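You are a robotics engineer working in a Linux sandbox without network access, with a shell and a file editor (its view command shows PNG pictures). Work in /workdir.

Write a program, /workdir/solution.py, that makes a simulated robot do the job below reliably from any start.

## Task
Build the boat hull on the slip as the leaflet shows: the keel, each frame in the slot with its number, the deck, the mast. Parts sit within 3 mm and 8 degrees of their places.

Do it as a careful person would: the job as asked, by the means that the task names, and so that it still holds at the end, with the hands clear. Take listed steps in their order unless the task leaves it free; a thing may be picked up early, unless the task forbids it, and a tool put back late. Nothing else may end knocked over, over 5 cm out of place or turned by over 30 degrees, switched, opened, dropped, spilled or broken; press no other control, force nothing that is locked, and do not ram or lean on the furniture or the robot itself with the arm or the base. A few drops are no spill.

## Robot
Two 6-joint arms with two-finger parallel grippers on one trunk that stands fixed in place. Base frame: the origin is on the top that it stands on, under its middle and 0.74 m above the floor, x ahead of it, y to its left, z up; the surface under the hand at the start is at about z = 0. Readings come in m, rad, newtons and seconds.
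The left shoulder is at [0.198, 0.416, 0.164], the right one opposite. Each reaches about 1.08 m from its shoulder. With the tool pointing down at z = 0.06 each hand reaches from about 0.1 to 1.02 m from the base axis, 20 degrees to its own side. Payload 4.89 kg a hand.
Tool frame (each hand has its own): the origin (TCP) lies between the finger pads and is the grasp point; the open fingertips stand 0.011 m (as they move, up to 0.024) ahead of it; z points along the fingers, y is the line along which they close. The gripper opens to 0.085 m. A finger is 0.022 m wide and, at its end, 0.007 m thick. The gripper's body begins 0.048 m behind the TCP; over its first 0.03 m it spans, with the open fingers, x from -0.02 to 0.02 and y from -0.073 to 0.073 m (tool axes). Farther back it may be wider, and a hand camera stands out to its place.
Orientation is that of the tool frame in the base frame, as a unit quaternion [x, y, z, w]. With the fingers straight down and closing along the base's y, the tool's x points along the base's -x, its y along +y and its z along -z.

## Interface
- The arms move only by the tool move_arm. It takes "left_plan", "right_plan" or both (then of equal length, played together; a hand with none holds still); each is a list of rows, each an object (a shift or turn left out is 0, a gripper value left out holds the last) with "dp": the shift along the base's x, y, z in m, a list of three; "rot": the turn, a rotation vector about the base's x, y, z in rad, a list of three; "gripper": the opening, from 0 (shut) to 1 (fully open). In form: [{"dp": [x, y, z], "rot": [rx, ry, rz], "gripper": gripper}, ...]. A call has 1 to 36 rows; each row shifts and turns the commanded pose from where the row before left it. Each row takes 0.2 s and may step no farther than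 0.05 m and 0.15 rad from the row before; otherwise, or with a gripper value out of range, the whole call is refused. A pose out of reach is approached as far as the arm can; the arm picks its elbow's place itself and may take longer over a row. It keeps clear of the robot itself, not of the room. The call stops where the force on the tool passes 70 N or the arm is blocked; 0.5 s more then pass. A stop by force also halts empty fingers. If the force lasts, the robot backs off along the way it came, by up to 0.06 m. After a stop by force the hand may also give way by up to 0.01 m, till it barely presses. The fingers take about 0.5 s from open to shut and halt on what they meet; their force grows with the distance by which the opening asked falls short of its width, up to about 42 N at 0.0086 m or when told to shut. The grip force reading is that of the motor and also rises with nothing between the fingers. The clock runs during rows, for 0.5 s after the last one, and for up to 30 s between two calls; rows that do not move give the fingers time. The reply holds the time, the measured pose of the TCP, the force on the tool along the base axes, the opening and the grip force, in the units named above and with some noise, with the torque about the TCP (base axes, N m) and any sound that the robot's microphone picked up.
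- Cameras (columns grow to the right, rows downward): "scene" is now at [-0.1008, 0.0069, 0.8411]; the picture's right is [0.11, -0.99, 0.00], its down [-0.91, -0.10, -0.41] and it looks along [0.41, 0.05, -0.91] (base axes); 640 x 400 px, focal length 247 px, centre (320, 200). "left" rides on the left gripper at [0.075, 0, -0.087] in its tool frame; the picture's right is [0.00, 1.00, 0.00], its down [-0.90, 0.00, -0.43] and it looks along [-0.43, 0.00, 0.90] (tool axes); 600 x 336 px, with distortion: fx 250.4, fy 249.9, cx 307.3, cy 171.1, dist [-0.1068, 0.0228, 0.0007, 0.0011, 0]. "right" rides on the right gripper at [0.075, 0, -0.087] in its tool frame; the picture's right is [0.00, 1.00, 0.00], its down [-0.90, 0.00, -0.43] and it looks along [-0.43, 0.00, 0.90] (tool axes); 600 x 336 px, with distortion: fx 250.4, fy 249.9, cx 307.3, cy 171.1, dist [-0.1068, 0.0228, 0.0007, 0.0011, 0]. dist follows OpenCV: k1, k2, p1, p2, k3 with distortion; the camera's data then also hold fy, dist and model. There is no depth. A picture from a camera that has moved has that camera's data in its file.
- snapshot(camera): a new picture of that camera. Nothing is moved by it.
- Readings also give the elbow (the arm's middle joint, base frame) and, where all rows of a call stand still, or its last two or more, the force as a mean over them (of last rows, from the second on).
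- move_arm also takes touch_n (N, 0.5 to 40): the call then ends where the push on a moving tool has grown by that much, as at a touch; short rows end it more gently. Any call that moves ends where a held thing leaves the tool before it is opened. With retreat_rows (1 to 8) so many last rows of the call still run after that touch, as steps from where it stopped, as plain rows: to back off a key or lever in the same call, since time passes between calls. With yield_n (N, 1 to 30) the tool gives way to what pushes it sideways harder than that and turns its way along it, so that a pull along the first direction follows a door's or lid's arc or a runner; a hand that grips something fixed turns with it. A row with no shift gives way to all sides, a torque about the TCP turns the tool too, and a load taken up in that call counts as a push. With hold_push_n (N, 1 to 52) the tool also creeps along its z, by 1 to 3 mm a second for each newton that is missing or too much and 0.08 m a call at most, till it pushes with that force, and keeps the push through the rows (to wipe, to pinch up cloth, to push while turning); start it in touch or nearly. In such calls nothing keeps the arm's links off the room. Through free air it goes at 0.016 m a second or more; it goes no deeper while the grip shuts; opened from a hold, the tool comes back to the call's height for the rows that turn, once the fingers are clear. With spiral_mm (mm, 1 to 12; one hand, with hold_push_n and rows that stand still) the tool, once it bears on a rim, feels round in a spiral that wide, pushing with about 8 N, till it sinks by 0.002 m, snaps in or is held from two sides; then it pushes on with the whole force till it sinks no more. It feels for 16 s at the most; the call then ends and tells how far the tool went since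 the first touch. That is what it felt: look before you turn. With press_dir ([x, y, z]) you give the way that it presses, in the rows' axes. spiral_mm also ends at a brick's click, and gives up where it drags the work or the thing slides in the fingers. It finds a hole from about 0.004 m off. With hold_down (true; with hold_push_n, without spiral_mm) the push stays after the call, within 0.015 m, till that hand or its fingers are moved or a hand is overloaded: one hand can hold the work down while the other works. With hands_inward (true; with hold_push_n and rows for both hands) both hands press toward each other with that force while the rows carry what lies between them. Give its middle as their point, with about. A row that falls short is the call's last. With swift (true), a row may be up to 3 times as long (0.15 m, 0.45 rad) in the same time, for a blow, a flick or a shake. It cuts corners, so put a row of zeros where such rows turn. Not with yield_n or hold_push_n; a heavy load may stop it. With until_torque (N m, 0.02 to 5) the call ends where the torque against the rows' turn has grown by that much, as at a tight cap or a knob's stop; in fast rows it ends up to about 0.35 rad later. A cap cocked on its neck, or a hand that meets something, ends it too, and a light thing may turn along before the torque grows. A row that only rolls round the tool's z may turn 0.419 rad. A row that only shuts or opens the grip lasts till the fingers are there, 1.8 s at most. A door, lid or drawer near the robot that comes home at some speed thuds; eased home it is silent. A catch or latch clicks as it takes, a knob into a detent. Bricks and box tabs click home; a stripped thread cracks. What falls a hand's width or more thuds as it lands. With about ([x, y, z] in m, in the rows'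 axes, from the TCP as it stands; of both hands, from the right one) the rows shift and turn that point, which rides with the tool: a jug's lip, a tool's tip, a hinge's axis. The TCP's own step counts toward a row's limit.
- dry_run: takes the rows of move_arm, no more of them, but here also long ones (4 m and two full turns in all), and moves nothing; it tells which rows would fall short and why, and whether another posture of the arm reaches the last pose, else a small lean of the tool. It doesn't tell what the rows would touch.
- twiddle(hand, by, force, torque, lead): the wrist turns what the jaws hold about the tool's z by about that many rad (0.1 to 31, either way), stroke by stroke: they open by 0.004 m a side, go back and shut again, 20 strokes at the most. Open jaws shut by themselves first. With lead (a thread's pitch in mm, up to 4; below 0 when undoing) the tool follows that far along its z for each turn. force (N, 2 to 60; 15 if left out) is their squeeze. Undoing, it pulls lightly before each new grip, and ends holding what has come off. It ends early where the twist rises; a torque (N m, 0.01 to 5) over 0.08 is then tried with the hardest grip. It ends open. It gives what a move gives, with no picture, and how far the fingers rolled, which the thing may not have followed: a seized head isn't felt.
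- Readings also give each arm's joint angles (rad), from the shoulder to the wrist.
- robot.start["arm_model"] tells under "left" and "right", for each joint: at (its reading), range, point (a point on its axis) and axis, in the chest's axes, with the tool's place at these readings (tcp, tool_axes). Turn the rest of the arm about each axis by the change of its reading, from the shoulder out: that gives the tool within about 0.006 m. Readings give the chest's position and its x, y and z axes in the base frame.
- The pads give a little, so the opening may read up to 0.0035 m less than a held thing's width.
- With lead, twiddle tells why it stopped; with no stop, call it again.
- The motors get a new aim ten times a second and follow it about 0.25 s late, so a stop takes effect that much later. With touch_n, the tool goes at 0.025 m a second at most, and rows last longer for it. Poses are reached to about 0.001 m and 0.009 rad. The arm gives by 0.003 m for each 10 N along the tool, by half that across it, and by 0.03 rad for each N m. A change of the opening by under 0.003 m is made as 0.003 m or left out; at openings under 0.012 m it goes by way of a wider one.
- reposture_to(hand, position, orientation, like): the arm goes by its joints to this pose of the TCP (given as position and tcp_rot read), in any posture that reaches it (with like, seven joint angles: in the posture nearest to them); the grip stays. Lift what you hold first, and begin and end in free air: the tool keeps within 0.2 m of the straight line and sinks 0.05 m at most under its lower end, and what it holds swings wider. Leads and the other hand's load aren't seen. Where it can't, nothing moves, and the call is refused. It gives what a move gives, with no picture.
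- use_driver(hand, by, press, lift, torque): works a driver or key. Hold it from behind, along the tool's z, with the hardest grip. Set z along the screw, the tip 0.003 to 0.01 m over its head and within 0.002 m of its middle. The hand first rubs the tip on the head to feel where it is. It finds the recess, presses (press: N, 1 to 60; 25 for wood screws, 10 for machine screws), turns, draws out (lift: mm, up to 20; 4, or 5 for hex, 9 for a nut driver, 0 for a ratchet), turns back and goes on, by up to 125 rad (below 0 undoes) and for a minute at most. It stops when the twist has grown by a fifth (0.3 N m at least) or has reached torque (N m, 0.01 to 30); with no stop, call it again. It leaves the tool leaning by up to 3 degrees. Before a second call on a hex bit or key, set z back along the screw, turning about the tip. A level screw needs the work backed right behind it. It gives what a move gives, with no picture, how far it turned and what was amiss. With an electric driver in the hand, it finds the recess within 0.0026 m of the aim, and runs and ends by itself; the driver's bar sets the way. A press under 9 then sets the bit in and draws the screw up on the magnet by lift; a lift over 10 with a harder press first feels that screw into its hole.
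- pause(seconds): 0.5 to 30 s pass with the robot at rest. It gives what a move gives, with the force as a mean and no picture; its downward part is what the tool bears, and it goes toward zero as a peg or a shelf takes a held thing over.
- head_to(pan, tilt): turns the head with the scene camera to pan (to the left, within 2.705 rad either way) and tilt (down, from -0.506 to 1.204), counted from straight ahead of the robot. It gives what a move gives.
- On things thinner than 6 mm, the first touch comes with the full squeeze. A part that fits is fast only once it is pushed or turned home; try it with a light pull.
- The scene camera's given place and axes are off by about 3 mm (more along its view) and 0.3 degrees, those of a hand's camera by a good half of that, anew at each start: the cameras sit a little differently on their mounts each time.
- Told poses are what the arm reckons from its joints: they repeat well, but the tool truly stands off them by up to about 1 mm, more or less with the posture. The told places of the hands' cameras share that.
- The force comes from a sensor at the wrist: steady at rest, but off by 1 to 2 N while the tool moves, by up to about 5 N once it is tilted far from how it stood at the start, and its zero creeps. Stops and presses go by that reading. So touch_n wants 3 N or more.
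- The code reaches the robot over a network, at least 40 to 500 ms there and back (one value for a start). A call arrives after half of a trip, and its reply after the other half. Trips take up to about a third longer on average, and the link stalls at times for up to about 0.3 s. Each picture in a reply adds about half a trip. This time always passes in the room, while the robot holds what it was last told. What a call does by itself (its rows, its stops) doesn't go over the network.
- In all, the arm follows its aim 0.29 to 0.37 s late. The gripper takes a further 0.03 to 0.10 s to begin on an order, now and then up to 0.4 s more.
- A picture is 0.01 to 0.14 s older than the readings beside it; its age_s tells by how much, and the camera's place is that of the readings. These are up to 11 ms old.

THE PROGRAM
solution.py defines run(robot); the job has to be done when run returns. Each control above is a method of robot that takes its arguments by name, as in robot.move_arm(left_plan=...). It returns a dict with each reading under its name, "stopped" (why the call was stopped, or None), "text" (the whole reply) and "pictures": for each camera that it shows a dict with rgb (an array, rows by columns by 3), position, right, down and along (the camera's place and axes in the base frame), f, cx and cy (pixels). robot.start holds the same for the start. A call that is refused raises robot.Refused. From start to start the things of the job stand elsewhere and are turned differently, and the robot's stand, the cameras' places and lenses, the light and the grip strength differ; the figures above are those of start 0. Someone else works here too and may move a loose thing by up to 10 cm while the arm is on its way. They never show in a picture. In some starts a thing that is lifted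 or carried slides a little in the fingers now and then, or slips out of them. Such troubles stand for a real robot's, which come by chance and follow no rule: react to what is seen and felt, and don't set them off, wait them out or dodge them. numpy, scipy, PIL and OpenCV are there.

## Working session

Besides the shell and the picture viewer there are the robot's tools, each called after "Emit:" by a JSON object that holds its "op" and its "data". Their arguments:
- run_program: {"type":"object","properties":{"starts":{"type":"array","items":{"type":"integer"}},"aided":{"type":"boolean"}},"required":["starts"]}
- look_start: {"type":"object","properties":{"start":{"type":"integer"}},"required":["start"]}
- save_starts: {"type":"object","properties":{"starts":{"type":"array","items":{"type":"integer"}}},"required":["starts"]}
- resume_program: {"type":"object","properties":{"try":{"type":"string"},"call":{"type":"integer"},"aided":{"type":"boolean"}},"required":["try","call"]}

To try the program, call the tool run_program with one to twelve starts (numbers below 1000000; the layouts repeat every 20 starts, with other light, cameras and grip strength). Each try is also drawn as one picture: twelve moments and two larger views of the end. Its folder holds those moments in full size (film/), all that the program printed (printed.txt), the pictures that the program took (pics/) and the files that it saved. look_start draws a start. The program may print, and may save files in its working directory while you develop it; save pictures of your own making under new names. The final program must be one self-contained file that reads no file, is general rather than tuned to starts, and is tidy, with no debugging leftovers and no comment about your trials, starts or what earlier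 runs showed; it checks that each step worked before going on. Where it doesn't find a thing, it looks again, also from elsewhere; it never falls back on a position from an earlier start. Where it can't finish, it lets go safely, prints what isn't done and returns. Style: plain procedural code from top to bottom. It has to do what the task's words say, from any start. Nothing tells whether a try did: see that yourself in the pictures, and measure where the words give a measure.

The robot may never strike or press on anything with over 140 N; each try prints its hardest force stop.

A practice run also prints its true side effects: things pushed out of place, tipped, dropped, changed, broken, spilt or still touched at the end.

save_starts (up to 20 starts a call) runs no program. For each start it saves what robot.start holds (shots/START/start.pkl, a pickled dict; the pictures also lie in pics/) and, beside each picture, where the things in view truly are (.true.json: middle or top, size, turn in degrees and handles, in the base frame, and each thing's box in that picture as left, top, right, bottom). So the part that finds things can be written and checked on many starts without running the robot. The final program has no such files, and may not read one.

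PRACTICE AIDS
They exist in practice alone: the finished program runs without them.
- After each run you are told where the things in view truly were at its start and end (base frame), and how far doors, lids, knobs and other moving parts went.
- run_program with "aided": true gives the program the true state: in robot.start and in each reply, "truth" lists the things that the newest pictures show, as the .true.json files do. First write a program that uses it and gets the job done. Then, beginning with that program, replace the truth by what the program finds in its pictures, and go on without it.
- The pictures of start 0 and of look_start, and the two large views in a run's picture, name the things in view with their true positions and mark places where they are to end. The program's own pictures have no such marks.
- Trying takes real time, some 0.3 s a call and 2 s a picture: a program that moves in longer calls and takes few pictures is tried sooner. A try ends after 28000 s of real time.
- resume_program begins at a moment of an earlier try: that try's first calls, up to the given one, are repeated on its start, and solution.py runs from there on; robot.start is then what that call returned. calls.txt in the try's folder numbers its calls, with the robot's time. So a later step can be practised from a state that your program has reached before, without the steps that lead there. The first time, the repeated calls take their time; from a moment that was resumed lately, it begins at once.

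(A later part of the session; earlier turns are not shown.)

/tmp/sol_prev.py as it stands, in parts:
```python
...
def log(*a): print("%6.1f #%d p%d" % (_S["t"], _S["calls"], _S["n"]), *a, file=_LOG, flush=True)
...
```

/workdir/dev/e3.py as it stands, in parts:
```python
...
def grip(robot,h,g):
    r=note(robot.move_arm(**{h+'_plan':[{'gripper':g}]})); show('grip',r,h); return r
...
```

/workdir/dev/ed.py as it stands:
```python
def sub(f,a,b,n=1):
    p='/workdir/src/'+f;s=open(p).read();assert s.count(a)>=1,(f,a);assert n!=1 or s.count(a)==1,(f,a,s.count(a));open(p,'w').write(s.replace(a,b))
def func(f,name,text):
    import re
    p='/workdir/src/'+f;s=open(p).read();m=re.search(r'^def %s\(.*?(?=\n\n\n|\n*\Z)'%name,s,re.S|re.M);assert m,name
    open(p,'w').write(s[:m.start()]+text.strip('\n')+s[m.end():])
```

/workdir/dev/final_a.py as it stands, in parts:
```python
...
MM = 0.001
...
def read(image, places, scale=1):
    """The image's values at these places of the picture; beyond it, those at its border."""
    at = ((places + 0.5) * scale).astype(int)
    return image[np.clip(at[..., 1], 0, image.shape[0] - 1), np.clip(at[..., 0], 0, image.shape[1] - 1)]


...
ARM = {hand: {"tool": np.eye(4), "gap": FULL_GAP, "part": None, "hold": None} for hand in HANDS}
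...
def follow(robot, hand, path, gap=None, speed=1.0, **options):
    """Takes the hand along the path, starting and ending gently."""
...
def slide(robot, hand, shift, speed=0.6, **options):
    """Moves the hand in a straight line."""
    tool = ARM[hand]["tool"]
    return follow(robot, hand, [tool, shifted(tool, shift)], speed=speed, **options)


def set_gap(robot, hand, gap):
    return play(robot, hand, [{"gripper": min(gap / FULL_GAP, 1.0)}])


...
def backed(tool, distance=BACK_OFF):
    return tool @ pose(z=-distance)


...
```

Emit:
{"op": "run_program", "data": {"starts": [100,101,102,103,104,105,106,107,108,109]}}

```text
start 100: the program ran to its end; ended at 620 s after 321 calls; force stops 0; side effects: none; picture: runs/024_start100/film.png
truly, at the start (base frame, m): building slip middle [0.254, 0.055, 0.025], turned 21.0 degrees; boat keel middle [0.311, -0.145, 0.051], turned -8.0 degrees; bow frame middle [0.35, 0.434, 0.038], turned -91.0 degrees; fore frame middle [0.212, 0.436, 0.038], turned -91.0 degrees; midship frame middle [0.396, 0.434, 0.038], turned -91.0 degrees; aft frame middle [0.304, 0.435, 0.038], turned -91.0 degrees; stern frame middle [0.258, 0.435, 0.038], turned -91.0 degrees; boat deck middle [0.296, -0.236, 0.021], turned 172.0 degrees; boat mast middle [0.165, -0.272, 0.099], turned -98.0 degrees; leaflet middle [0.566, 0.163, 0.133], turned -95.0 degrees; frame rack board middle [0.304, 0.435, 0.016], turned -91.0 degrees; pear bowl blank middle [0.63, 0.565, 0.021], turned -171.0 degrees; oak bowl blank middle [0.615, 0.685, 0.017], turned -126.0 degrees
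truly, at the end (base frame, m): building slip middle [0.254, 0.055, 0.025], turned 21.0 degrees; boat keel middle [0.26, 0.057, 0.055], turned 20.0 degrees; bow frame middle [0.334, 0.085, 0.058], turned 111.0 degrees; fore frame middle [0.292, 0.069, 0.058], turned -70.0 degrees; midship frame middle [0.251, 0.054, 0.058], turned 111.0 degrees; aft frame middle [0.21, 0.039, 0.058], turned 111.0 degrees; stern frame middle [0.169, 0.023, 0.058], turned -70.0 degrees; boat deck middle [0.26, 0.057, 0.101], turned 20.0 degrees; boat mast middle [0.274, 0.062, 0.135], turned -39.0 degrees; frame rack board middle [0.305, 0.435, 0.016], turned -91.0 degrees; keel and deck board middle [0.301, -0.21, 0.017], turned -98.0 degrees; leaflet middle [0.566, 0.163, 0.133], turned -95.0 degrees; lime spindle blank middle [0.613, -0.35, 0.023], turned -169.0 degrees; cherry spindle blank middle [0.605, -0.435, 0.018], turned 174.0 degrees; walnut spindle blank middle [0.59, -0.51, 0.021], turned -178.0 degrees; pear bowl blank middle [0.63, 0.565, 0.021], turned -171.0 degrees
The hull is built.

start 101: the program ran to its end; ended at 977 s after 480 calls; force stops 1, the hardest at 70 N; side effects: none; picture: runs/024_start101/film.png
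truly, at the start (base frame, m): building slip middle [0.288, -0.024, 0.025], turned 142.0 degrees; boat keel middle [0.363, -0.233, 0.051], turned -5.0 degrees; bow frame middle [0.398, 0.326, 0.038], turned -78.0 degrees; fore frame middle [0.263, 0.298, 0.038], turned -78.0 degrees; midship frame middle [0.443, 0.336, 0.038], turned -78.0 degrees; aft frame middle [0.353, 0.317, 0.038], turned -78.0 degrees; stern frame middle [0.308, 0.307, 0.038], turned -78.0 degrees; boat deck middle [0.354, -0.326, 0.021], turned 175.0 degrees; boat mast middle [0.225, -0.368, 0.099], turned -95.0 degrees; leaflet middle [0.628, 0.038, 0.133], turned -90.0 degrees; pear bowl blank middle [0.68, 0.465, 0.021], turned -171.0 degrees; oak bowl blank middle [0.665, 0.585, 0.017], turned -126.0 degrees; frame rack board middle [0.353, 0.317, 0.016], turned -78.0 degrees; keel and deck board middle [0.357, -0.299, 0.017], turned -95.0 degrees
truly, at the end (base frame, m): building slip middle [0.288, -0.024, 0.025], turned 142.0 degrees; boat keel middle [0.284, -0.02, 0.055], turned 142.0 degrees; bow frame middle [0.221, 0.028, 0.058], turned -128.0 degrees; fore frame middle [0.256, 0.001, 0.058], turned -128.0 degrees; midship frame middle [0.291, -0.026, 0.058], turned -128.0 degrees; aft frame middle [0.325, -0.053, 0.058], turned -128.0 degrees; stern frame middle [0.36, -0.081, 0.058], turned -128.0 degrees; boat deck middle [0.284, -0.021, 0.101], turned 142.0 degrees; boat mast middle [0.273, -0.012, 0.135], turned -38.0 degrees; frame rack board middle [0.353, 0.328, 0.016], turned -74.0 degrees; keel and deck board middle [0.357, -0.299, 0.017], turned -95.0 degrees; lime spindle blank middle [0.663, -0.45, 0.023], turned -169.0 degrees; pear bowl blank middle [0.68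, 0.465, 0.021], turned -171.0 degrees; cherry spindle blank middle [0.655, -0.535, 0.018], turned 174.0 degrees
The frame 4 slipped out of the left hand.
The frame 4 slipped out of the left hand.
The hull is built.

start 102: the program ran to its end; ended at 546 s after 303 calls; force stops 0; side effects: none; picture: runs/024_start102/film.png
truly, at the start (base frame, m): building slip middle [0.319, 0.055, 0.025], turned 171.0 degrees; boat keel middle [0.352, -0.23, 0.051], turned 1.0 degrees; bow frame middle [0.385, 0.287, 0.038], turned -115.0 degrees; fore frame middle [0.26, 0.344, 0.038], turned -115.0 degrees; midship frame middle [0.427, 0.268, 0.038], turned -115.0 degrees; aft frame middle [0.343, 0.306, 0.038], turned -115.0 degrees; stern frame middle [0.301, 0.325, 0.038], turned -115.0 degrees; boat deck middle [0.351, -0.323, 0.021], turned -179.0 degrees; boat mast middle [0.226, -0.377, 0.099], turned -90.0 degrees; leaflet middle [0.615, 0.083, 0.133], turned -96.0 degrees; pear bowl blank middle [0.68, 0.465, 0.021], turned -171.0 degrees; oak bowl blank middle [0.665, 0.585, 0.017], turned -126.0 degrees; frame rack board middle [0.343, 0.306, 0.016], turned -115.0 degrees; keel and deck board middle [0.352, -0.296, 0.017], turned -89.0 degrees
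truly, at the end (base frame, m): building slip middle [0.319, 0.055, 0.025], turned 171.0 degrees; boat keel middle [0.313, 0.056, 0.055], turned 171.0 degrees; bow frame middle [0.235, 0.067, 0.058], turned 82.0 degrees; fore frame middle [0.279, 0.061, 0.058], turned -99.0 degrees; midship frame middle [0.322, 0.054, 0.058], turned 81.0 degrees; aft frame middle [0.366, 0.048, 0.058], turned 82.0 degrees; stern frame middle [0.409, 0.041, 0.058], turned 82.0 degrees; boat deck middle [0.313, 0.056, 0.101], turned 171.0 degrees; boat mast middle [0.301, 0.057, 0.135], turned -38.0 degrees; frame rack board middle [0.342, 0.307, 0.016], turned -115.0 degrees; keel and deck board middle [0.352, -0.296, 0.017], turned -89.0 degrees; lime spindle blank middle [0.663, -0.45, 0.023], turned -169.0 degrees; leaflet middle [0.615, 0.083, 0.133], turned -96.0 degrees; pear bowl blank middle [0.68, 0.465, 0.021], turned -171.0 degrees; cherry spindle blank middle [0.655, -0.535, 0.018], turned 174.0 degrees
The frame 3 slipped out of the left hand.
The hull is built.

start 103: the program ran to its end; ended at 439 s after 278 calls; force stops 0; side effects: none; picture: runs/024_start103/film.png
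truly, at the start (base frame, m): building slip middle [0.318, -0.011, 0.025], turned 18.0 degrees; boat keel middle [0.344, -0.224, 0.051], turned 5.0 degrees; bow frame middle [0.382, 0.244, 0.038], turned -91.0 degrees; fore frame middle [0.244, 0.247, 0.038], turned -91.0 degrees; midship frame middle [0.428, 0.243, 0.038], turned -91.0 degrees; aft frame middle [0.336, 0.245, 0.038], turned -91.0 degrees; stern frame middle [0.29, 0.246, 0.038], turned -91.0 degrees; boat deck middle [0.41, -0.378, 0.021], turned -31.0 degrees; boat mast middle [0.231, -0.381, 0.099], turned -85.0 degrees; pear bowl blank middle [0.68, 0.465, 0.021], turned -171.0 degrees; leaflet middle [0.633, 0.11, 0.133], turned -91.0 degrees; oak bowl blank middle [0.665, 0.585, 0.017], turned -126.0 degrees; keel and deck board middle [0.349, -0.29, 0.017], turned -85.0 degrees
truly, at the end (base frame, m): building slip middle [0.318, -0.011, 0.025], turned 18.0 degrees; boat keel middle [0.323, -0.01, 0.055], turned 18.0 degrees; bow frame middle [0.398, 0.015, 0.058], turned -72.0 degrees; fore frame middle [0.356, 0.001, 0.058], turned -72.0 degrees; midship frame middle [0.314, -0.013, 0.058], turned -72.0 degrees; aft frame middle [0.273, -0.026, 0.058], turned -72.0 degrees; stern frame middle [0.231, -0.04, 0.058], turned -72.0 degrees; boat deck middle [0.323, -0.01, 0.101], turned 18.0 degrees; boat mast middle [0.337, -0.004, 0.135], turned -12.0 degrees; keel and deck board middle [0.349, -0.29, 0.017], turned -85.0 degrees; frame rack board middle [0.338, 0.245, 0.016], turned -91.0 degrees; lime spindle blank middle [0.663, -0.45, 0.023], turned -169.0 degrees; leaflet middle [0.633, 0.11, 0.133], turned -91.0 degrees; pear bowl blank middle [0.68, 0.465, 0.021], turned -171.0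 degrees; cherry spindle blank middle [0.655, -0.535, 0.018], turned 174.0 degrees
The hull is built.

start 104: the program ran to its end; ended at 530 s after 306 calls; force stops 0; side effects: none; picture: runs/024_start104/film.png
truly, at the start (base frame, m): building slip middle [0.342, -0.001, 0.025], turned -59.0 degrees; boat keel middle [0.347, -0.22, 0.051], turned 3.0 degrees; bow frame middle [0.39, 0.288, 0.038], turned -112.0 degrees; fore frame middle [0.262, 0.341, 0.038], turned -112.0 degrees; midship frame middle [0.432, 0.271, 0.038], turned -112.0 degrees; aft frame middle [0.347, 0.306, 0.038], turned -112.0 degrees; stern frame middle [0.305, 0.323, 0.038], turned -112.0 degrees; boat deck middle [0.351, -0.313, 0.021], turned -177.0 degrees; boat mast middle [0.229, -0.373, 0.099], turned -87.0 degrees; leaflet middle [0.628, 0.002, 0.133], turned -89.0 degrees; pear bowl blank middle [0.68, 0.465, 0.021], turned -171.0 degrees; frame rack board middle [0.347, 0.306, 0.016], turned -112.0 degrees; oak bowl blank middle [0.665, 0.585, 0.017], turned -126.0 degrees; keel and deck board middle [0.35, -0.286, 0.017], turned -87.0 degrees
truly, at the end (base frame, m): building slip middle [0.343, -0.001, 0.025], turned -59.0 degrees; boat keel middle [0.346, -0.006, 0.055], turned -59.0 degrees; bow frame middle [0.386, -0.073, 0.058], turned -149.0 degrees; fore frame middle [0.364, -0.036, 0.058], turned 31.0 degrees; midship frame middle [0.341, 0.002, 0.058], turned -149.0 degrees; aft frame middle [0.318, 0.039, 0.058], turned -149.0 degrees; stern frame middle [0.295, 0.077, 0.058], turned -149.0 degrees; boat deck middle [0.346, -0.006, 0.101], turned -59.0 degrees; boat mast middle [0.352, -0.017, 0.135], turned -31.0 degrees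; frame rack board middle [0.343, 0.307, 0.016], turned -112.0 degrees; keel and deck board middle [0.35, -0.286, 0.017], turned -87.0 degrees; lime spindle blank middle [0.663, -0.45, 0.023], turned -169.0 degrees; pear bowl blank middle [0.68, 0.465, 0.021], turned -171.0 degrees; cherry spindle blank middle [0.655, -0.535, 0.018], turned 174.0 degrees
The frame 4 slipped out of the left hand.
The hull is built.

start 105: the program ran to its end; ended at 509 s after 317 calls; force stops 0; side effects: none; picture: runs/024_start105/film.png
truly, at the start (base frame, m): building slip middle [0.314, 0.08, 0.025], turned -140.0 degrees; boat keel middle [0.366, -0.164, 0.051], turned 0.0 degrees; bow frame middle [0.384, 0.37, 0.038], turned -63.0 degrees; fore frame middle [0.26, 0.308, 0.038], turned -63.0 degrees; midship frame middle [0.425, 0.39, 0.038], turned -63.0 degrees; aft frame middle [0.342, 0.349, 0.038], turned -63.0 degrees; stern frame middle [0.301, 0.329, 0.038], turned -63.0 degrees; boat deck middle [0.364, -0.257, 0.021], turned 180.0 degrees; boat mast middle [0.239, -0.31, 0.099], turned -90.0 degrees; oak bowl blank middle [0.665, 0.635, 0.017], turned -126.0 degrees; pear bowl blank middle [0.68, 0.515, 0.021], turned -171.0 degrees; leaflet middle [0.569, 0.985, 0.303], turned -90.0 degrees; leaflet middle [0.618, 0.138, 0.133], turned -87.0 degrees; keel and deck board middle [0.365, -0.23, 0.017], turned -90.0 degrees; frame rack board middle [0.342, 0.349, 0.016], turned -63.0 degrees
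truly, at the end (base frame, m): building slip middle [0.314, 0.08, 0.025], turned -140.0 degrees; boat keel middle [0.309, 0.076, 0.055], turned -140.0 degrees; bow frame middle [0.249, 0.025, 0.058], turned -50.0 degrees; fore frame middle [0.283, 0.053, 0.058], turned -50.0 degrees; midship frame middle [0.316, 0.081, 0.058], turned -50.0 degrees; aft frame middle [0.35, 0.109, 0.058], turned -50.0 degrees; stern frame middle [0.384, 0.138, 0.058], turned -50.0 degrees; boat deck middle [0.31, 0.076, 0.101], turned -140.0 degrees; boat mast middle [0.302, 0.069, 0.135], turned -50.0 degrees; frame rack board middle [0.343, 0.349, 0.016], turned -63.0 degrees; keel and deck board middle [0.365, -0.23, 0.017], turned -90.0 degrees; leaflet middle [0.618, 0.138, 0.133], turned -87.0 degrees; lime spindle blank middle [0.663, -0.4, 0.023], turned -169.0 degrees; cherry spindle blank middle [0.655, -0.485, 0.018], turned 174.0 degrees; walnut spindle blank middle [0.64, -0.56, 0.021], turned -178.0 degrees; pear bowl blank middle [0.68, 0.515, 0.021], turned -171.0 degrees
The deck slipped out of the right hand.
The hull is built.

start 106: the program ran to its end; ended at 531 s after 272 calls; force stops 0; side effects: none; picture: runs/024_start106/film.png
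truly, at the start (base frame, m): building slip middle [0.319, 0.002, 0.025], turned 153.0 degrees; boat keel middle [0.337, -0.213, 0.051], turned -2.0 degrees; bow frame middle [0.397, 0.307, 0.038], turned -85.0 degrees; fore frame middle [0.259, 0.295, 0.038], turned -85.0 degrees; midship frame middle [0.443, 0.311, 0.038], turned -85.0 degrees; aft frame middle [0.351, 0.303, 0.038], turned -85.0 degrees; stern frame middle [0.305, 0.299, 0.038], turned -85.0 degrees; boat deck middle [0.394, -0.338, 0.021], turned 1.0 degrees; boat mast middle [0.205, -0.355, 0.099], turned -92.0 degrees; leaflet middle [0.635, -0.024, 0.133], turned -89.0 degrees; frame rack board middle [0.351, 0.303, 0.016], turned -85.0 degrees; pear bowl blank middle [0.68, 0.465, 0.021], turned -171.0 degrees; keel and deck board middle [0.334, -0.279, 0.017], turned -92.0 degrees; oak bowl blank middle [0.665, 0.585, 0.017], turned -126.0 degrees
truly, at the end (base frame, m): building slip middle [0.319, 0.002, 0.025], turned 153.0 degrees; boat keel middle [0.315, 0.004, 0.055], turned 153.0 degrees; bow frame middle [0.245, 0.04, 0.058], turned -117.0 degrees; fore frame middle [0.284, 0.02, 0.058], turned -117.0 degrees; midship frame middle [0.323, 0.0, 0.058], turned -117.0 degrees; aft frame middle [0.362, -0.02, 0.058], turned -117.0 degrees; stern frame middle [0.401, -0.041, 0.058], turned -117.0 degrees; boat deck middle [0.315, 0.004, 0.101], turned 152.0 degrees; boat mast middle [0.305, 0.011, 0.135], turned -87.0 degrees; frame rack board middle [0.352, 0.303, 0.016], turned -85.0 degrees; keel and deck board middle [0.334, -0.279, 0.017], turned -92.0 degrees; lime spindle blank middle [0.663, -0.45, 0.023], turned -169.0 degrees; pear bowl blank middle [0.68, 0.465,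 0.021], turned -171.0 degrees; cherry spindle blank middle [0.655, -0.535, 0.018], turned 174.0 degrees
The hull is built.

start 107: the program ran to its end; ended at 637 s after 347 calls; force stops 0; side effects: none; picture: runs/024_start107/film.png
truly, at the start (base frame, m): building slip middle [0.297, -0.027, 0.025], turned -166.0 degrees; boat keel middle [0.355, -0.214, 0.051], turned 3.0 degrees; bow frame middle [0.384, 0.28, 0.038], turned -94.0 degrees; fore frame middle [0.247, 0.289, 0.038], turned -94.0 degrees; midship frame middle [0.43, 0.277, 0.038], turned -94.0 degrees; aft frame middle [0.339, 0.283, 0.038], turned -94.0 degrees; stern frame middle [0.293, 0.286, 0.038], turned -94.0 degrees; boat deck middle [0.425, -0.353, 0.021], turned 11.0 degrees; boat mast middle [0.235, -0.366, 0.099], turned -87.0 degrees; leaflet middle [0.634, -0.003, 0.133], turned -90.0 degrees; pear bowl blank middle [0.68, 0.465, 0.021], turned -171.0 degrees; frame rack board middle [0.339, 0.283, 0.016], turned -94.0 degrees; oak bowl blank middle [0.665, 0.585, 0.017], turned -126.0 degrees; keel and deck board middle [0.357, -0.28, 0.017], turned -87.0 degrees
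truly, at the end (base frame, m): building slip middle [0.297, -0.027, 0.025], turned -166.0 degrees; boat keel middle [0.291, -0.028, 0.055], turned -166.0 degrees; bow frame middle [0.215, -0.046, 0.058], turned 103.0 degrees; fore frame middle [0.257, -0.036, 0.058], turned 104.0 degrees; midship frame middle [0.3, -0.026, 0.058], turned 103.0 degrees; aft frame middle [0.343, -0.016, 0.058], turned 104.0 degrees; stern frame middle [0.386, -0.005, 0.058], turned 104.0 degrees; boat deck middle [0.291, -0.028, 0.101], turned -166.0 degrees; boat mast middle [0.278, -0.034, 0.135], turned -20.0 degrees; frame rack board middle [0.338, 0.283, 0.016], turned -94.0 degrees; keel and deck board middle [0.357, -0.28, 0.017], turned -87.0 degrees; lime spindle blank middle [0.663, -0.45, 0.023], turned -169.0 degrees; pear bowl blank middle [0.68, 0.465, 0.021], turned -171.0 degrees; cherry spindle blank middle [0.655, -0.535, 0.018], turned 174.0 degrees
The frame 1 slipped out of the left hand.
The deck slipped out of the right hand.
The hull is built.

start 108: the program ran to its end; ended at 423 s after 269 calls; force stops 0; side effects: none; picture: runs/024_start108/film.png
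truly, at the start (base frame, m): building slip middle [0.33, 0.075, 0.025], turned -36.0 degrees; boat keel middle [0.335, -0.16, 0.051], turned 2.0 degrees; bow frame middle [0.406, 0.362, 0.038], turned -102.0 degrees; fore frame middle [0.271, 0.391, 0.038], turned -102.0 degrees; midship frame middle [0.451, 0.353, 0.038], turned -102.0 degrees; aft frame middle [0.361, 0.372, 0.038], turned -102.0 degrees; stern frame middle [0.316, 0.381, 0.038], turned -102.0 degrees; boat deck middle [0.386, -0.341, 0.019], turned -42.0 degrees; boat mast middle [0.213, -0.31, 0.099], turned -88.0 degrees; leaflet middle [0.619, 0.057, 0.133], turned -93.0 degrees; frame rack board middle [0.361, 0.372, 0.016], turned -102.0 degrees; pear bowl blank middle [0.68, 0.515, 0.021], turned -171.0 degrees; oak bowl blank middle [0.665, 0.635, 0.017], turned -126.0 degrees; keel and deck board middle [0.336, -0.226, 0.017], turned -88.0 degrees
truly, at the end (base frame, m): building slip middle [0.33, 0.075, 0.025], turned -36.0 degrees; boat keel middle [0.335, 0.072, 0.055], turned -36.0 degrees; bow frame middle [0.399, 0.025, 0.058], turned -126.0 degrees; fore frame middle [0.363, 0.051, 0.058], turned 54.0 degrees; midship frame middle [0.328, 0.077, 0.058], turned -126.0 degrees; aft frame middle [0.292, 0.103, 0.058], turned -126.0 degrees; stern frame middle [0.257, 0.129, 0.058], turned -126.0 degrees; boat deck middle [0.335, 0.072, 0.101], turned -36.0 degrees; boat mast middle [0.345, 0.064, 0.135], turned -36.0 degrees; frame rack board middle [0.363, 0.372, 0.016], turned -102.0 degrees; keel and deck board middle [0.336, -0.226, 0.017], turned -88.0 degrees; lime spindle blank middle [0.663, -0.4, 0.023], turned -169.0 degrees; cherry spindle blank middle [0.655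, -0.485, 0.018], turned 174.0 degrees; walnut spindle blank middle [0.64, -0.56, 0.021], turned -178.0 degrees; leaflet middle [0.619, 0.057, 0.133], turned -93.0 degrees; pear bowl blank middle [0.68, 0.515, 0.021], turned -171.0 degrees
The hull is built.

start 109: the program ran to its end; ended at 624 s after 361 calls; force stops 0; side effects: none; picture: runs/024_start109/film.png
truly, at the start (base frame, m): building slip middle [0.307, 0.079, 0.025], turned 134.0 degrees; boat keel middle [0.366, -0.199, 0.051], turned -9.0 degrees; bow frame middle [0.406, 0.36, 0.038], turned -106.0 degrees; fore frame middle [0.274, 0.399, 0.038], turned -106.0 degrees; midship frame middle [0.45, 0.347, 0.038], turned -106.0 degrees; aft frame middle [0.362, 0.373, 0.038], turned -106.0 degrees; stern frame middle [0.318, 0.386, 0.038], turned -106.0 degrees; boat deck middle [0.349, -0.29, 0.021], turned 171.0 degrees; boat mast middle [0.218, -0.323, 0.099], turned -99.0 degrees; leaflet middle [0.569, 0.985, 0.303], turned -90.0 degrees; leaflet middle [0.63, 0.06, 0.133], turned -90.0 degrees; keel and deck board middle [0.354, -0.264, 0.017], turned -99.0 degrees
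truly, at the end (base frame, m): building slip middle [0.307, 0.079, 0.025], turned 134.0 degrees; boat keel middle [0.304, 0.082, 0.055], turned 134.0 degrees; bow frame middle [0.249, 0.139, 0.058], turned -136.0 degrees; fore frame middle [0.28, 0.107, 0.058], turned 44.0 degrees; midship frame middle [0.31, 0.076, 0.058], turned -136.0 degrees; aft frame middle [0.341, 0.044, 0.058], turned -135.0 degrees; stern frame middle [0.371, 0.012, 0.058], turned -136.0 degrees; boat deck middle [0.304, 0.082, 0.101], turned 134.0 degrees; boat mast middle [0.295, 0.092, 0.135], turned -47.0 degrees; frame rack board middle [0.363, 0.373, 0.016], turned -106.0 degrees; keel and deck board middle [0.354, -0.264, 0.017], turned -99.0 degrees; lime spindle blank middle [0.663, -0.4, 0.023], turned -169.0 degrees; cherry spindle blank middle [0.655, -0.485, 0.018], turned 174.0 degrees; walnut spindle blank middle [0.64, -0.56, 0.021], turned -178.0 degrees; pear bowl blank middle [0.68, 0.515, 0.021], turned -171.0 degrees; leaflet middle [0.63, 0.06, 0.133], turned -90.0 degrees
The frame 1 slipped out of the left hand.
The hull is built.
```

```bash
cd /workdir; ls runs/024_start101 | head; grep -n -i "force\|stopp" runs/024_start101/calls.txt | head -10 | cut -c1-260; head -5 runs/024_start101/calls.txt | cut -c1-200; cat dev/f.sh; cat runs/024_start101/printed.txt | head
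```

```text
calls.txt
film
film.png
pics
printed.txt
solution.py
1 0.1 s dry_run
2 2.6 s move_arm
3 2.8 s dry_run
4 5.5 s move_arm
5 5.7 s dry_run
#!/bin/bash
awk -v a=$2 -v b=$3 '$1>=a && $1<=b' /workdir/runs/$1/log.txt | grep -v "  try \| dry \|check \|candidate \(slip\|rack\|board\)" | sed 's/  */ /g' | cut -c1-${W:-140}
The frame 4 slipped out of the left hand.
The frame 4 slipped out of the left hand.
The hull is built.
```

View /workdir/runs/024_start101/film.png

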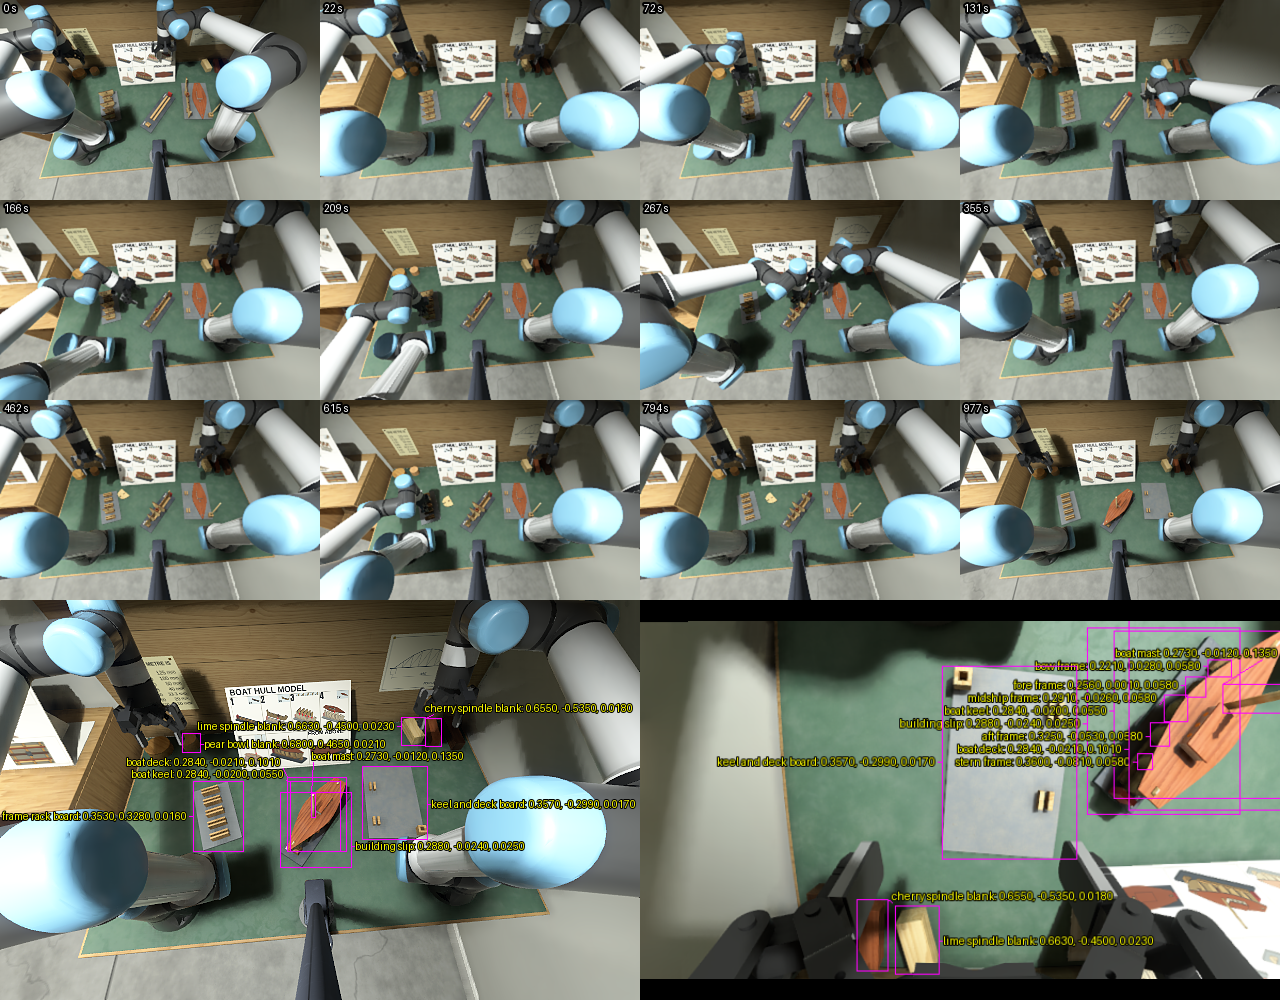

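```bash
cd /workdir; python3 - <<'EOF'
L=[l.split() for l in open('runs/024_start101/calls.txt')]
ab={'dry_run':'d','move_arm':'M','snapshot':'s','pause':'P'}
n=0;out=[]
for l in L:
    if l[3]=='snapshot': n+=1
    if 280<float(l[1])<880: out.append(ab[l[3]]+(str(n) if l[3]=='snapshot' else '')+('@%s:%d'%(l[0],float(l[1])) if l[3] in('pause',) or (l[3]=='snapshot' and n%3==0) else ''))
print(' '.join(out))
EOF
ls runs/024_start101/pics | wc -l; ls runs/024_start101/pics | sed -n '100,104p'
```

```text
M M s47 s48@155:282 d M d M d s49 M M M M P@166:303 d M d M s50 d M s51@174:313 d M s52 d M s53 d M s54@183:322 d M s55 d M d M s56 d M s57@194:367 d M M s58 d M d s59 M M M M d M P@209:409 d M d M s60@214:417 d M s61 d M s62 d M s63@223:425 d M s64 d M s65 d M d M s66@234:466 d M s67 d M s68 d M d s69@244:491 M M M M M d M d M s70 d M s71 d M s72@260:513 d M s73 d M s74 d M s75@269:522 d M d M s76 d M s77 d M s78@280:567 d M d M M M d M d s79 M M M M d M d d M s80 s81@301:627 s82 M s83 s84@305:631 M M M s85 s86 d M d M d M s87@317:655 d M s88 d M s89 d M s90@326:664 d M s91 d M s92 d M d M s93@337:705 d M s94 d M s95 d M d M M M d M d M s96@354:749 d M s97 d M s98 d M s99@363:758 d M s100 d M s101 d M d M s102@374:799 d M s103 d M s104 d M d s105@384:826 M M M M d M d M d s106 s107 M M M M M d M d M d d M s108@408:866 s109 s110 M s111@412:870 s112 M s113 s114@416:874 M
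274
180_left.png
181_right.json
181_right.png
187_left.json
187_left.png
```

```bash
cd /workdir; python3 - <<'EOF'
import cv2,numpy as np,glob
fs=sorted(glob.glob('runs/024_start101/pics/*.png'))
print(len(fs),fs[:4])
idx={int(f.split('/')[-1].split('_')[0]):f for f in fs}
ks=sorted(idx);print(ks[45:110])
L=[l.split() for l in open('runs/024_start101/calls.txt')]
for l in L[155:165]+L[198:209]+L[243:250]+L[345:353]: print(l,end=';')
EOF
```

```text
137 ['runs/024_start101/pics/000_left.png', 'runs/024_start101/pics/000_right.png', 'runs/024_start101/pics/000_scene.png', 'runs/024_start101/pics/008_left.png']
[174, 175, 180, 181, 187, 198, 201, 205, 208, 211, 214, 220, 223, 228, 233, 245, 249, 252, 255, 258, 261, 267, 270, 273, 278, 288, 291, 294, 297, 301, 304, 310, 313, 316, 327, 338, 339, 340, 342, 343, 347, 348, 356, 359, 362, 365, 368, 371, 377, 380, 383, 395, 398, 401, 404, 407, 410, 416, 419, 422, 426, 437, 438, 451, 452]
['156', '285.7', 's', 'dry_run'];['157', '290.6', 's', 'move_arm'];['158', '290.8', 's', 'dry_run'];['159', '294.0', 's', 'move_arm'];['160', '294.2', 's', 'dry_run'];['161', '294.4', 's', 'snapshot'];['162', '295.9', 's', 'move_arm'];['163', '299.0', 's', 'move_arm'];['164', '300.3', 's', 'move_arm'];['165', '301.9', 's', 'move_arm'];['199', '389.7', 's', 'dry_run'];['200', '397.1', 's', 'move_arm'];['201', '397.3', 's', 'dry_run'];['202', '397.5', 's', 'snapshot'];['203', '399.0', 's', 'move_arm'];['204', '402.0', 's', 'move_arm'];['205', '403.5', 's', 'move_arm'];['206', '405.4', 's', 'move_arm'];['207', '405.6', 's', 'dry_run'];['208', '407.8', 's', 'move_arm'];['209', '409.4', 's', 'pause'];['244', '491.5', 's', 'snapshot'];['245', '493.0', 's', 'move_arm'];['246', '496.0', 's', 'move_arm'];['247', '498.1', 's', 'move_arm'];['248', '499.7',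 's', 'move_arm'];['249', '501.4', 's', 'move_arm'];['250', '501.7', 's', 'dry_run'];['346', '733.0', 's', 'dry_run'];['347', '736.1', 's', 'move_arm'];['348', '738.9', 's', 'move_arm'];['349', '740.7', 's', 'move_arm'];['350', '741.1', 's', 'dry_run'];['351', '746.2', 's', 'move_arm'];['352', '746.4', 's', 'dry_run'];['353', '749.1', 's', 'move_arm'];
```

```bash
cd /workdir; python3 - <<'EOF'
import cv2,numpy as np,glob
fs=sorted(glob.glob('runs/024_start101/pics/*.png'))[3:]
im=[cv2.imread(fs[i-1]) for i in (59,67,69,77,103,105)]
cv2.imwrite('/tmp/a.png',np.vstack([np.hstack(im[i:i+2]) for i in (0,2,4)]))
EOF
cat > /workdir/solution.py <<'EOF'
def run(robot):
    s=robot.start
    print(s["text"][:600])
    r=robot.move_arm(left_plan=[{"gripper":0}])
    print(r["text"][:900])
EOF
```

```text
(no output)
```

View /tmp/a.png

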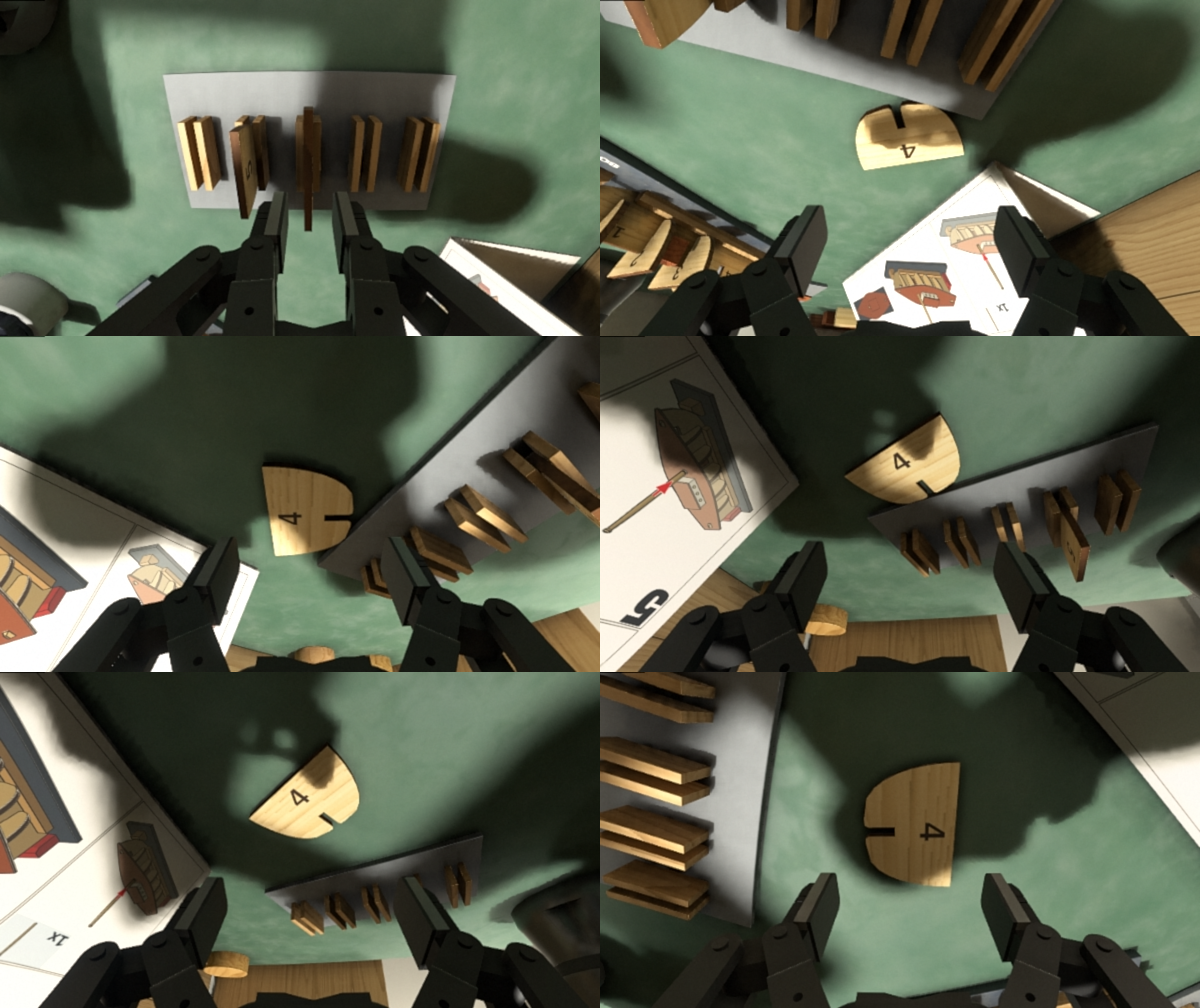

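Emit:
{"op": "resume_program", "data": {"try": "024_start101", "call": 246, "aided": true}}

```text
start 101: the program ran to its end; ended at 498 s after 1 calls; force stops 1, the hardest at 70 N; side effects: none; picture: runs/025_start101/film.png
truly, at the start (base frame, m): building slip middle [0.288, -0.024, 0.025], turned 142.0 degrees; boat keel middle [0.363, -0.233, 0.051], turned -5.0 degrees; bow frame middle [0.398, 0.326, 0.038], turned -78.0 degrees; fore frame middle [0.263, 0.298, 0.038], turned -78.0 degrees; midship frame middle [0.443, 0.336, 0.038], turned -78.0 degrees; aft frame middle [0.353, 0.317, 0.038], turned -78.0 degrees; stern frame middle [0.308, 0.307, 0.038], turned -78.0 degrees; boat deck middle [0.354, -0.326, 0.021], turned 175.0 degrees; boat mast middle [0.225, -0.368, 0.099], turned -95.0 degrees; leaflet middle [0.628, 0.038, 0.133], turned -90.0 degrees; pear bowl blank middle [0.68, 0.465, 0.021], turned -171.0 degrees; oak bowl blank middle [0.665, 0.585, 0.017], turned -126.0 degrees; frame rack board middle [0.353, 0.317, 0.016], turned -78.0 degrees; keel and deck board middle [0.357, -0.299, 0.017], turned -95.0 degrees
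truly, at the end (base frame, m): building slip middle [0.288, -0.024, 0.025], turned 142.0 degrees; boat keel middle [0.284, -0.021, 0.055], turned 142.0 degrees; bow frame middle [0.222, 0.028, 0.058], turned -128.0 degrees; fore frame middle [0.257, 0.001, 0.058], turned -128.0 degrees; midship frame middle [0.292, -0.026, 0.058], turned -128.0 degrees; aft frame middle [0.435, 0.251, 0.003], turned -153.0 degrees; stern frame middle [0.308, 0.314, 0.038], turned -74.0 degrees; boat deck middle [0.354, -0.326, 0.021], turned 175.0 degrees; boat mast middle [0.225, -0.368, 0.099], turned -95.0 degrees; frame rack board middle [0.352, 0.328, 0.016], turned -74.0 degrees; leaflet middle [0.628, 0.038, 0.133], turned -90.0 degrees; keel and deck board middle [0.357, -0.299, 0.017], turned -95.0 degrees; pear bowl blank middle [0.68, 0.465, 0.021], turned -171.0 degrees; lime spindle blank middle [0.663, -0.45, 0.023], turned -169.0 degrees; oak bowl blank middle [0.665, 0.585, 0.017], turned -126.0 degrees; cherry spindle blank middle [0.655, -0.535, 0.018], turned 174.0 degrees
t: 496.0
left_position: [0.4328, 0.2214, 0.0216]
left_tcp_rot: [-0.36, 0.921, 0.062, 0.137]
left_wrist_force: [-0.2, -0.6, -0.2]
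left_wrist_torque: [0.08, -0.02, 0.02]
left_finger_gap: 0.0743
left_finger_force: 0.1
left_joint angles: [0.325, 0.215, 0.0, 2.403, 2.752, 1.841, 1.052]
left_elbow: [0.1439, 0.3839, 0.5791]
right_position: [0.3996, -0.3601, 0.3298]
right_tcp_rot: [0.0, 0.989, 0.002, -0.15]
right_wrist_force: [0.1, 0.4, -0.4]
right_wrist_torque: [-0.04, 0.03, 0.04]
right_finger_gap: 0.0851
right_finger_force: 0.0
right_joint angles: [-0.185, -0.222, 0.0, 1.765, 1.244, 1.623, -0.178]
r
t: 498.1
left_position: [0.4345, 0.2187, 0.0319]
left_tcp_rot: [-0.362, 0.921, 0.064, 0.134]
left_wrist_force: [-0.6, -0.4, 0.7]
left_mean force: [-1.41, -3.32, 17.26]
left_wrist_torque: [0.09, 0.01, 0.03]
left_finger_gap: 0.0
left_finger_force: 23.7
left_joint angles: [0.33, 0.19, 0.0, 2.384, 2.7, 1.841, 1.061]
left_elbow: [0.134, 0.3868, 0.5809]
right_position: [0.3996, -0.3601, 0.3298]
right_tcp_rot: [0.0, 0.989, 0.002, -0.15]
right_wrist_force: [0.1, 0.5, -0.4]
right_mean force: [0.15, 0.42, -0.36]
right_wrist_torque: [-0.07, 0.04, 0.03]
right_finger_gap: 0.0851
right_finger_force: 0.1
right_joint angles: [-0.185, -0.222, 0.0, 1.765, 1.244, 1.623, -0.178]
right_elbow: [-0.0311, -0.3959, 0.579]
left joints allow a turn about the tool's z of: [4.014, -1.92]
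chest position: [-0.0, -0.0001, 0.1639]
chest axes: [[1.0, 0.0, 0.0], [0.0, 1.0, 0.0], [0.0, 0.0, 1.0]]
head pan, tilt: [-0.082, 1
```

```bash
cd /workdir; cat > /tmp/e2.py <<'EOF'
exec(open('/workdir/dev/ed.py').read())
func('e_job.py','close_in','''
def shut_on(robot, hand, width):
    """Shuts the fingers on something this wide. Returns whether they hold it.

    The fingertips move forward as they shut, so on a wide thing they first feel whether it is between them.
    """
    arm = ARM[hand]
    if width > 0.02:
        set_gap(robot, hand, width - 8 * MM)
    if arm["gap"] > width - 4 * MM:
        set_gap(robot, hand, 0)
    log("   shut on", arm["gap"], "for", width)
    return arm["gap"] > 2 * MM and abs(arm["gap"] - width) < 4 * MM


def close_in(robot, hand, tool, grip):
    """Goes on from the backed-off pose to the grip and shuts the fingers. Returns whether they hold the part."""
    arm, start = ARM[hand], ARM[hand]["tool"]
    follow(robot, hand, [start, backed(tool)], speed=0.5)
    slide(robot, hand, tool[:3, 3] - arm["tool"][:3, 3], touch_n=10)
    short = np.linalg.norm(tool[:3, 3] - arm["tool"][:3, 3])
    if short < 3 * MM:
        if shut_on(robot, hand, grip["width"]):
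            return True
        set_gap(robot, hand, grip["gap"])
    log("   missed, short", round(short, 4))
    slide(robot, hand, start[:3, 3] - arm["tool"][:3, 3])
    return False
''')
EOF
python3 /tmp/e2.py; cat > /workdir/solution.py <<'EOF'
def run(robot):
    for g in (0.052,0.074):
        r=robot.move_arm(left_plan=[{"gripper":g/0.085}])
        print(r["stopped"],r["left_finger_gap"],r["left_finger_force"],r["left_wrist_force"])
EOF
python3 - <<'EOF'
import cv2,numpy as np
a=cv2.imread('/workdir/runs/024_start101/film.png')[670:780,210:370]
import glob
fs=sorted(glob.glob('/workdir/runs/024_start101/pics/*.png'))[3:9]
im=[cv2.imread(f) for f in fs]
cv2.imwrite('/tmp/a.png',np.vstack([cv2.resize(im[1],None,fx=2,fy=2,interpolation=cv2.INTER_CUBIC)[::-1,::-1],cv2.resize(im[4],None,fx=2,fy=2,interpolation=cv2.INTER_CUBIC)[::-1,::-1]]))
EOF
ls /workdir/*.png /workdir/dev/*.png 2>/dev/null | head
```

```text
(no output)
```

Emit:
{"op": "resume_program", "data": {"try": "024_start101", "call": 246, "aided": true}}

```text
start 101: the program ran to its end; ended at 499 s after 2 calls; force stops 0; side effects: none; picture: runs/026_start101/film.png
truly, at the start (base frame, m): building slip middle [0.288, -0.024, 0.025], turned 142.0 degrees; boat keel middle [0.363, -0.233, 0.051], turned -5.0 degrees; bow frame middle [0.398, 0.326, 0.038], turned -78.0 degrees; fore frame middle [0.263, 0.298, 0.038], turned -78.0 degrees; midship frame middle [0.443, 0.336, 0.038], turned -78.0 degrees; aft frame middle [0.353, 0.317, 0.038], turned -78.0 degrees; stern frame middle [0.308, 0.307, 0.038], turned -78.0 degrees; boat deck middle [0.354, -0.326, 0.021], turned 175.0 degrees; boat mast middle [0.225, -0.368, 0.099], turned -95.0 degrees; leaflet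 middle [0.628, 0.038, 0.133], turned -90.0 degrees; pear bowl blank middle [0.68, 0.465, 0.021], turned -171.0 degrees; oak bowl blank middle [0.665, 0.585, 0.017], turned -126.0 degrees; frame rack board middle [0.353, 0.317, 0.016], turned -78.0 degrees; keel and deck board middle [0.357, -0.299, 0.017], turned -95.0 degrees
truly, at the end (base frame, m): building slip middle [0.288, -0.024, 0.025], turned 142.0 degrees; boat keel middle [0.284, -0.021, 0.055], turned 142.0 degrees; bow frame middle [0.222, 0.028, 0.058], turned -128.0 degrees; fore frame middle [0.257, 0.001, 0.058], turned -128.0 degrees; midship frame middle [0.292, -0.026, 0.058], turned -128.0 degrees; aft frame middle [0.446, 0.234, 0.003], turned -139.0 degrees; stern frame middle [0.309, 0.308, 0.038], turned -78.0 degrees; boat deck middle [0.354, -0.326, 0.021], turned 175.0 degrees; boat mast middle [0.225, -0.368, 0.099], turned -95.0 degrees; frame rack board middle [0.354, 0.317, 0.016], turned -78.0 degrees; leaflet middle [0.628, 0.038, 0.133], turned -90.0 degrees; keel and deck board middle [0.357, -0.299, 0.017], turned -95.0 degrees; pear bowl blank middle [0.68, 0.465, 0.021], turned -171.0 degrees; lime spindle blank middle [0.663, -0.45, 0.023], turned -169.0 degrees; oak bowl blank middle [0.665, 0.585, 0.017], turned -126.0 degrees; cherry spindle blank middle [0.655, -0.535, 0.018], turned 174.0 degrees
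None 0.058 19.5 [-1.1, 0.0, 4.9]
None 0.074 0.1 [-0.4, -0.7, -0.7]
```

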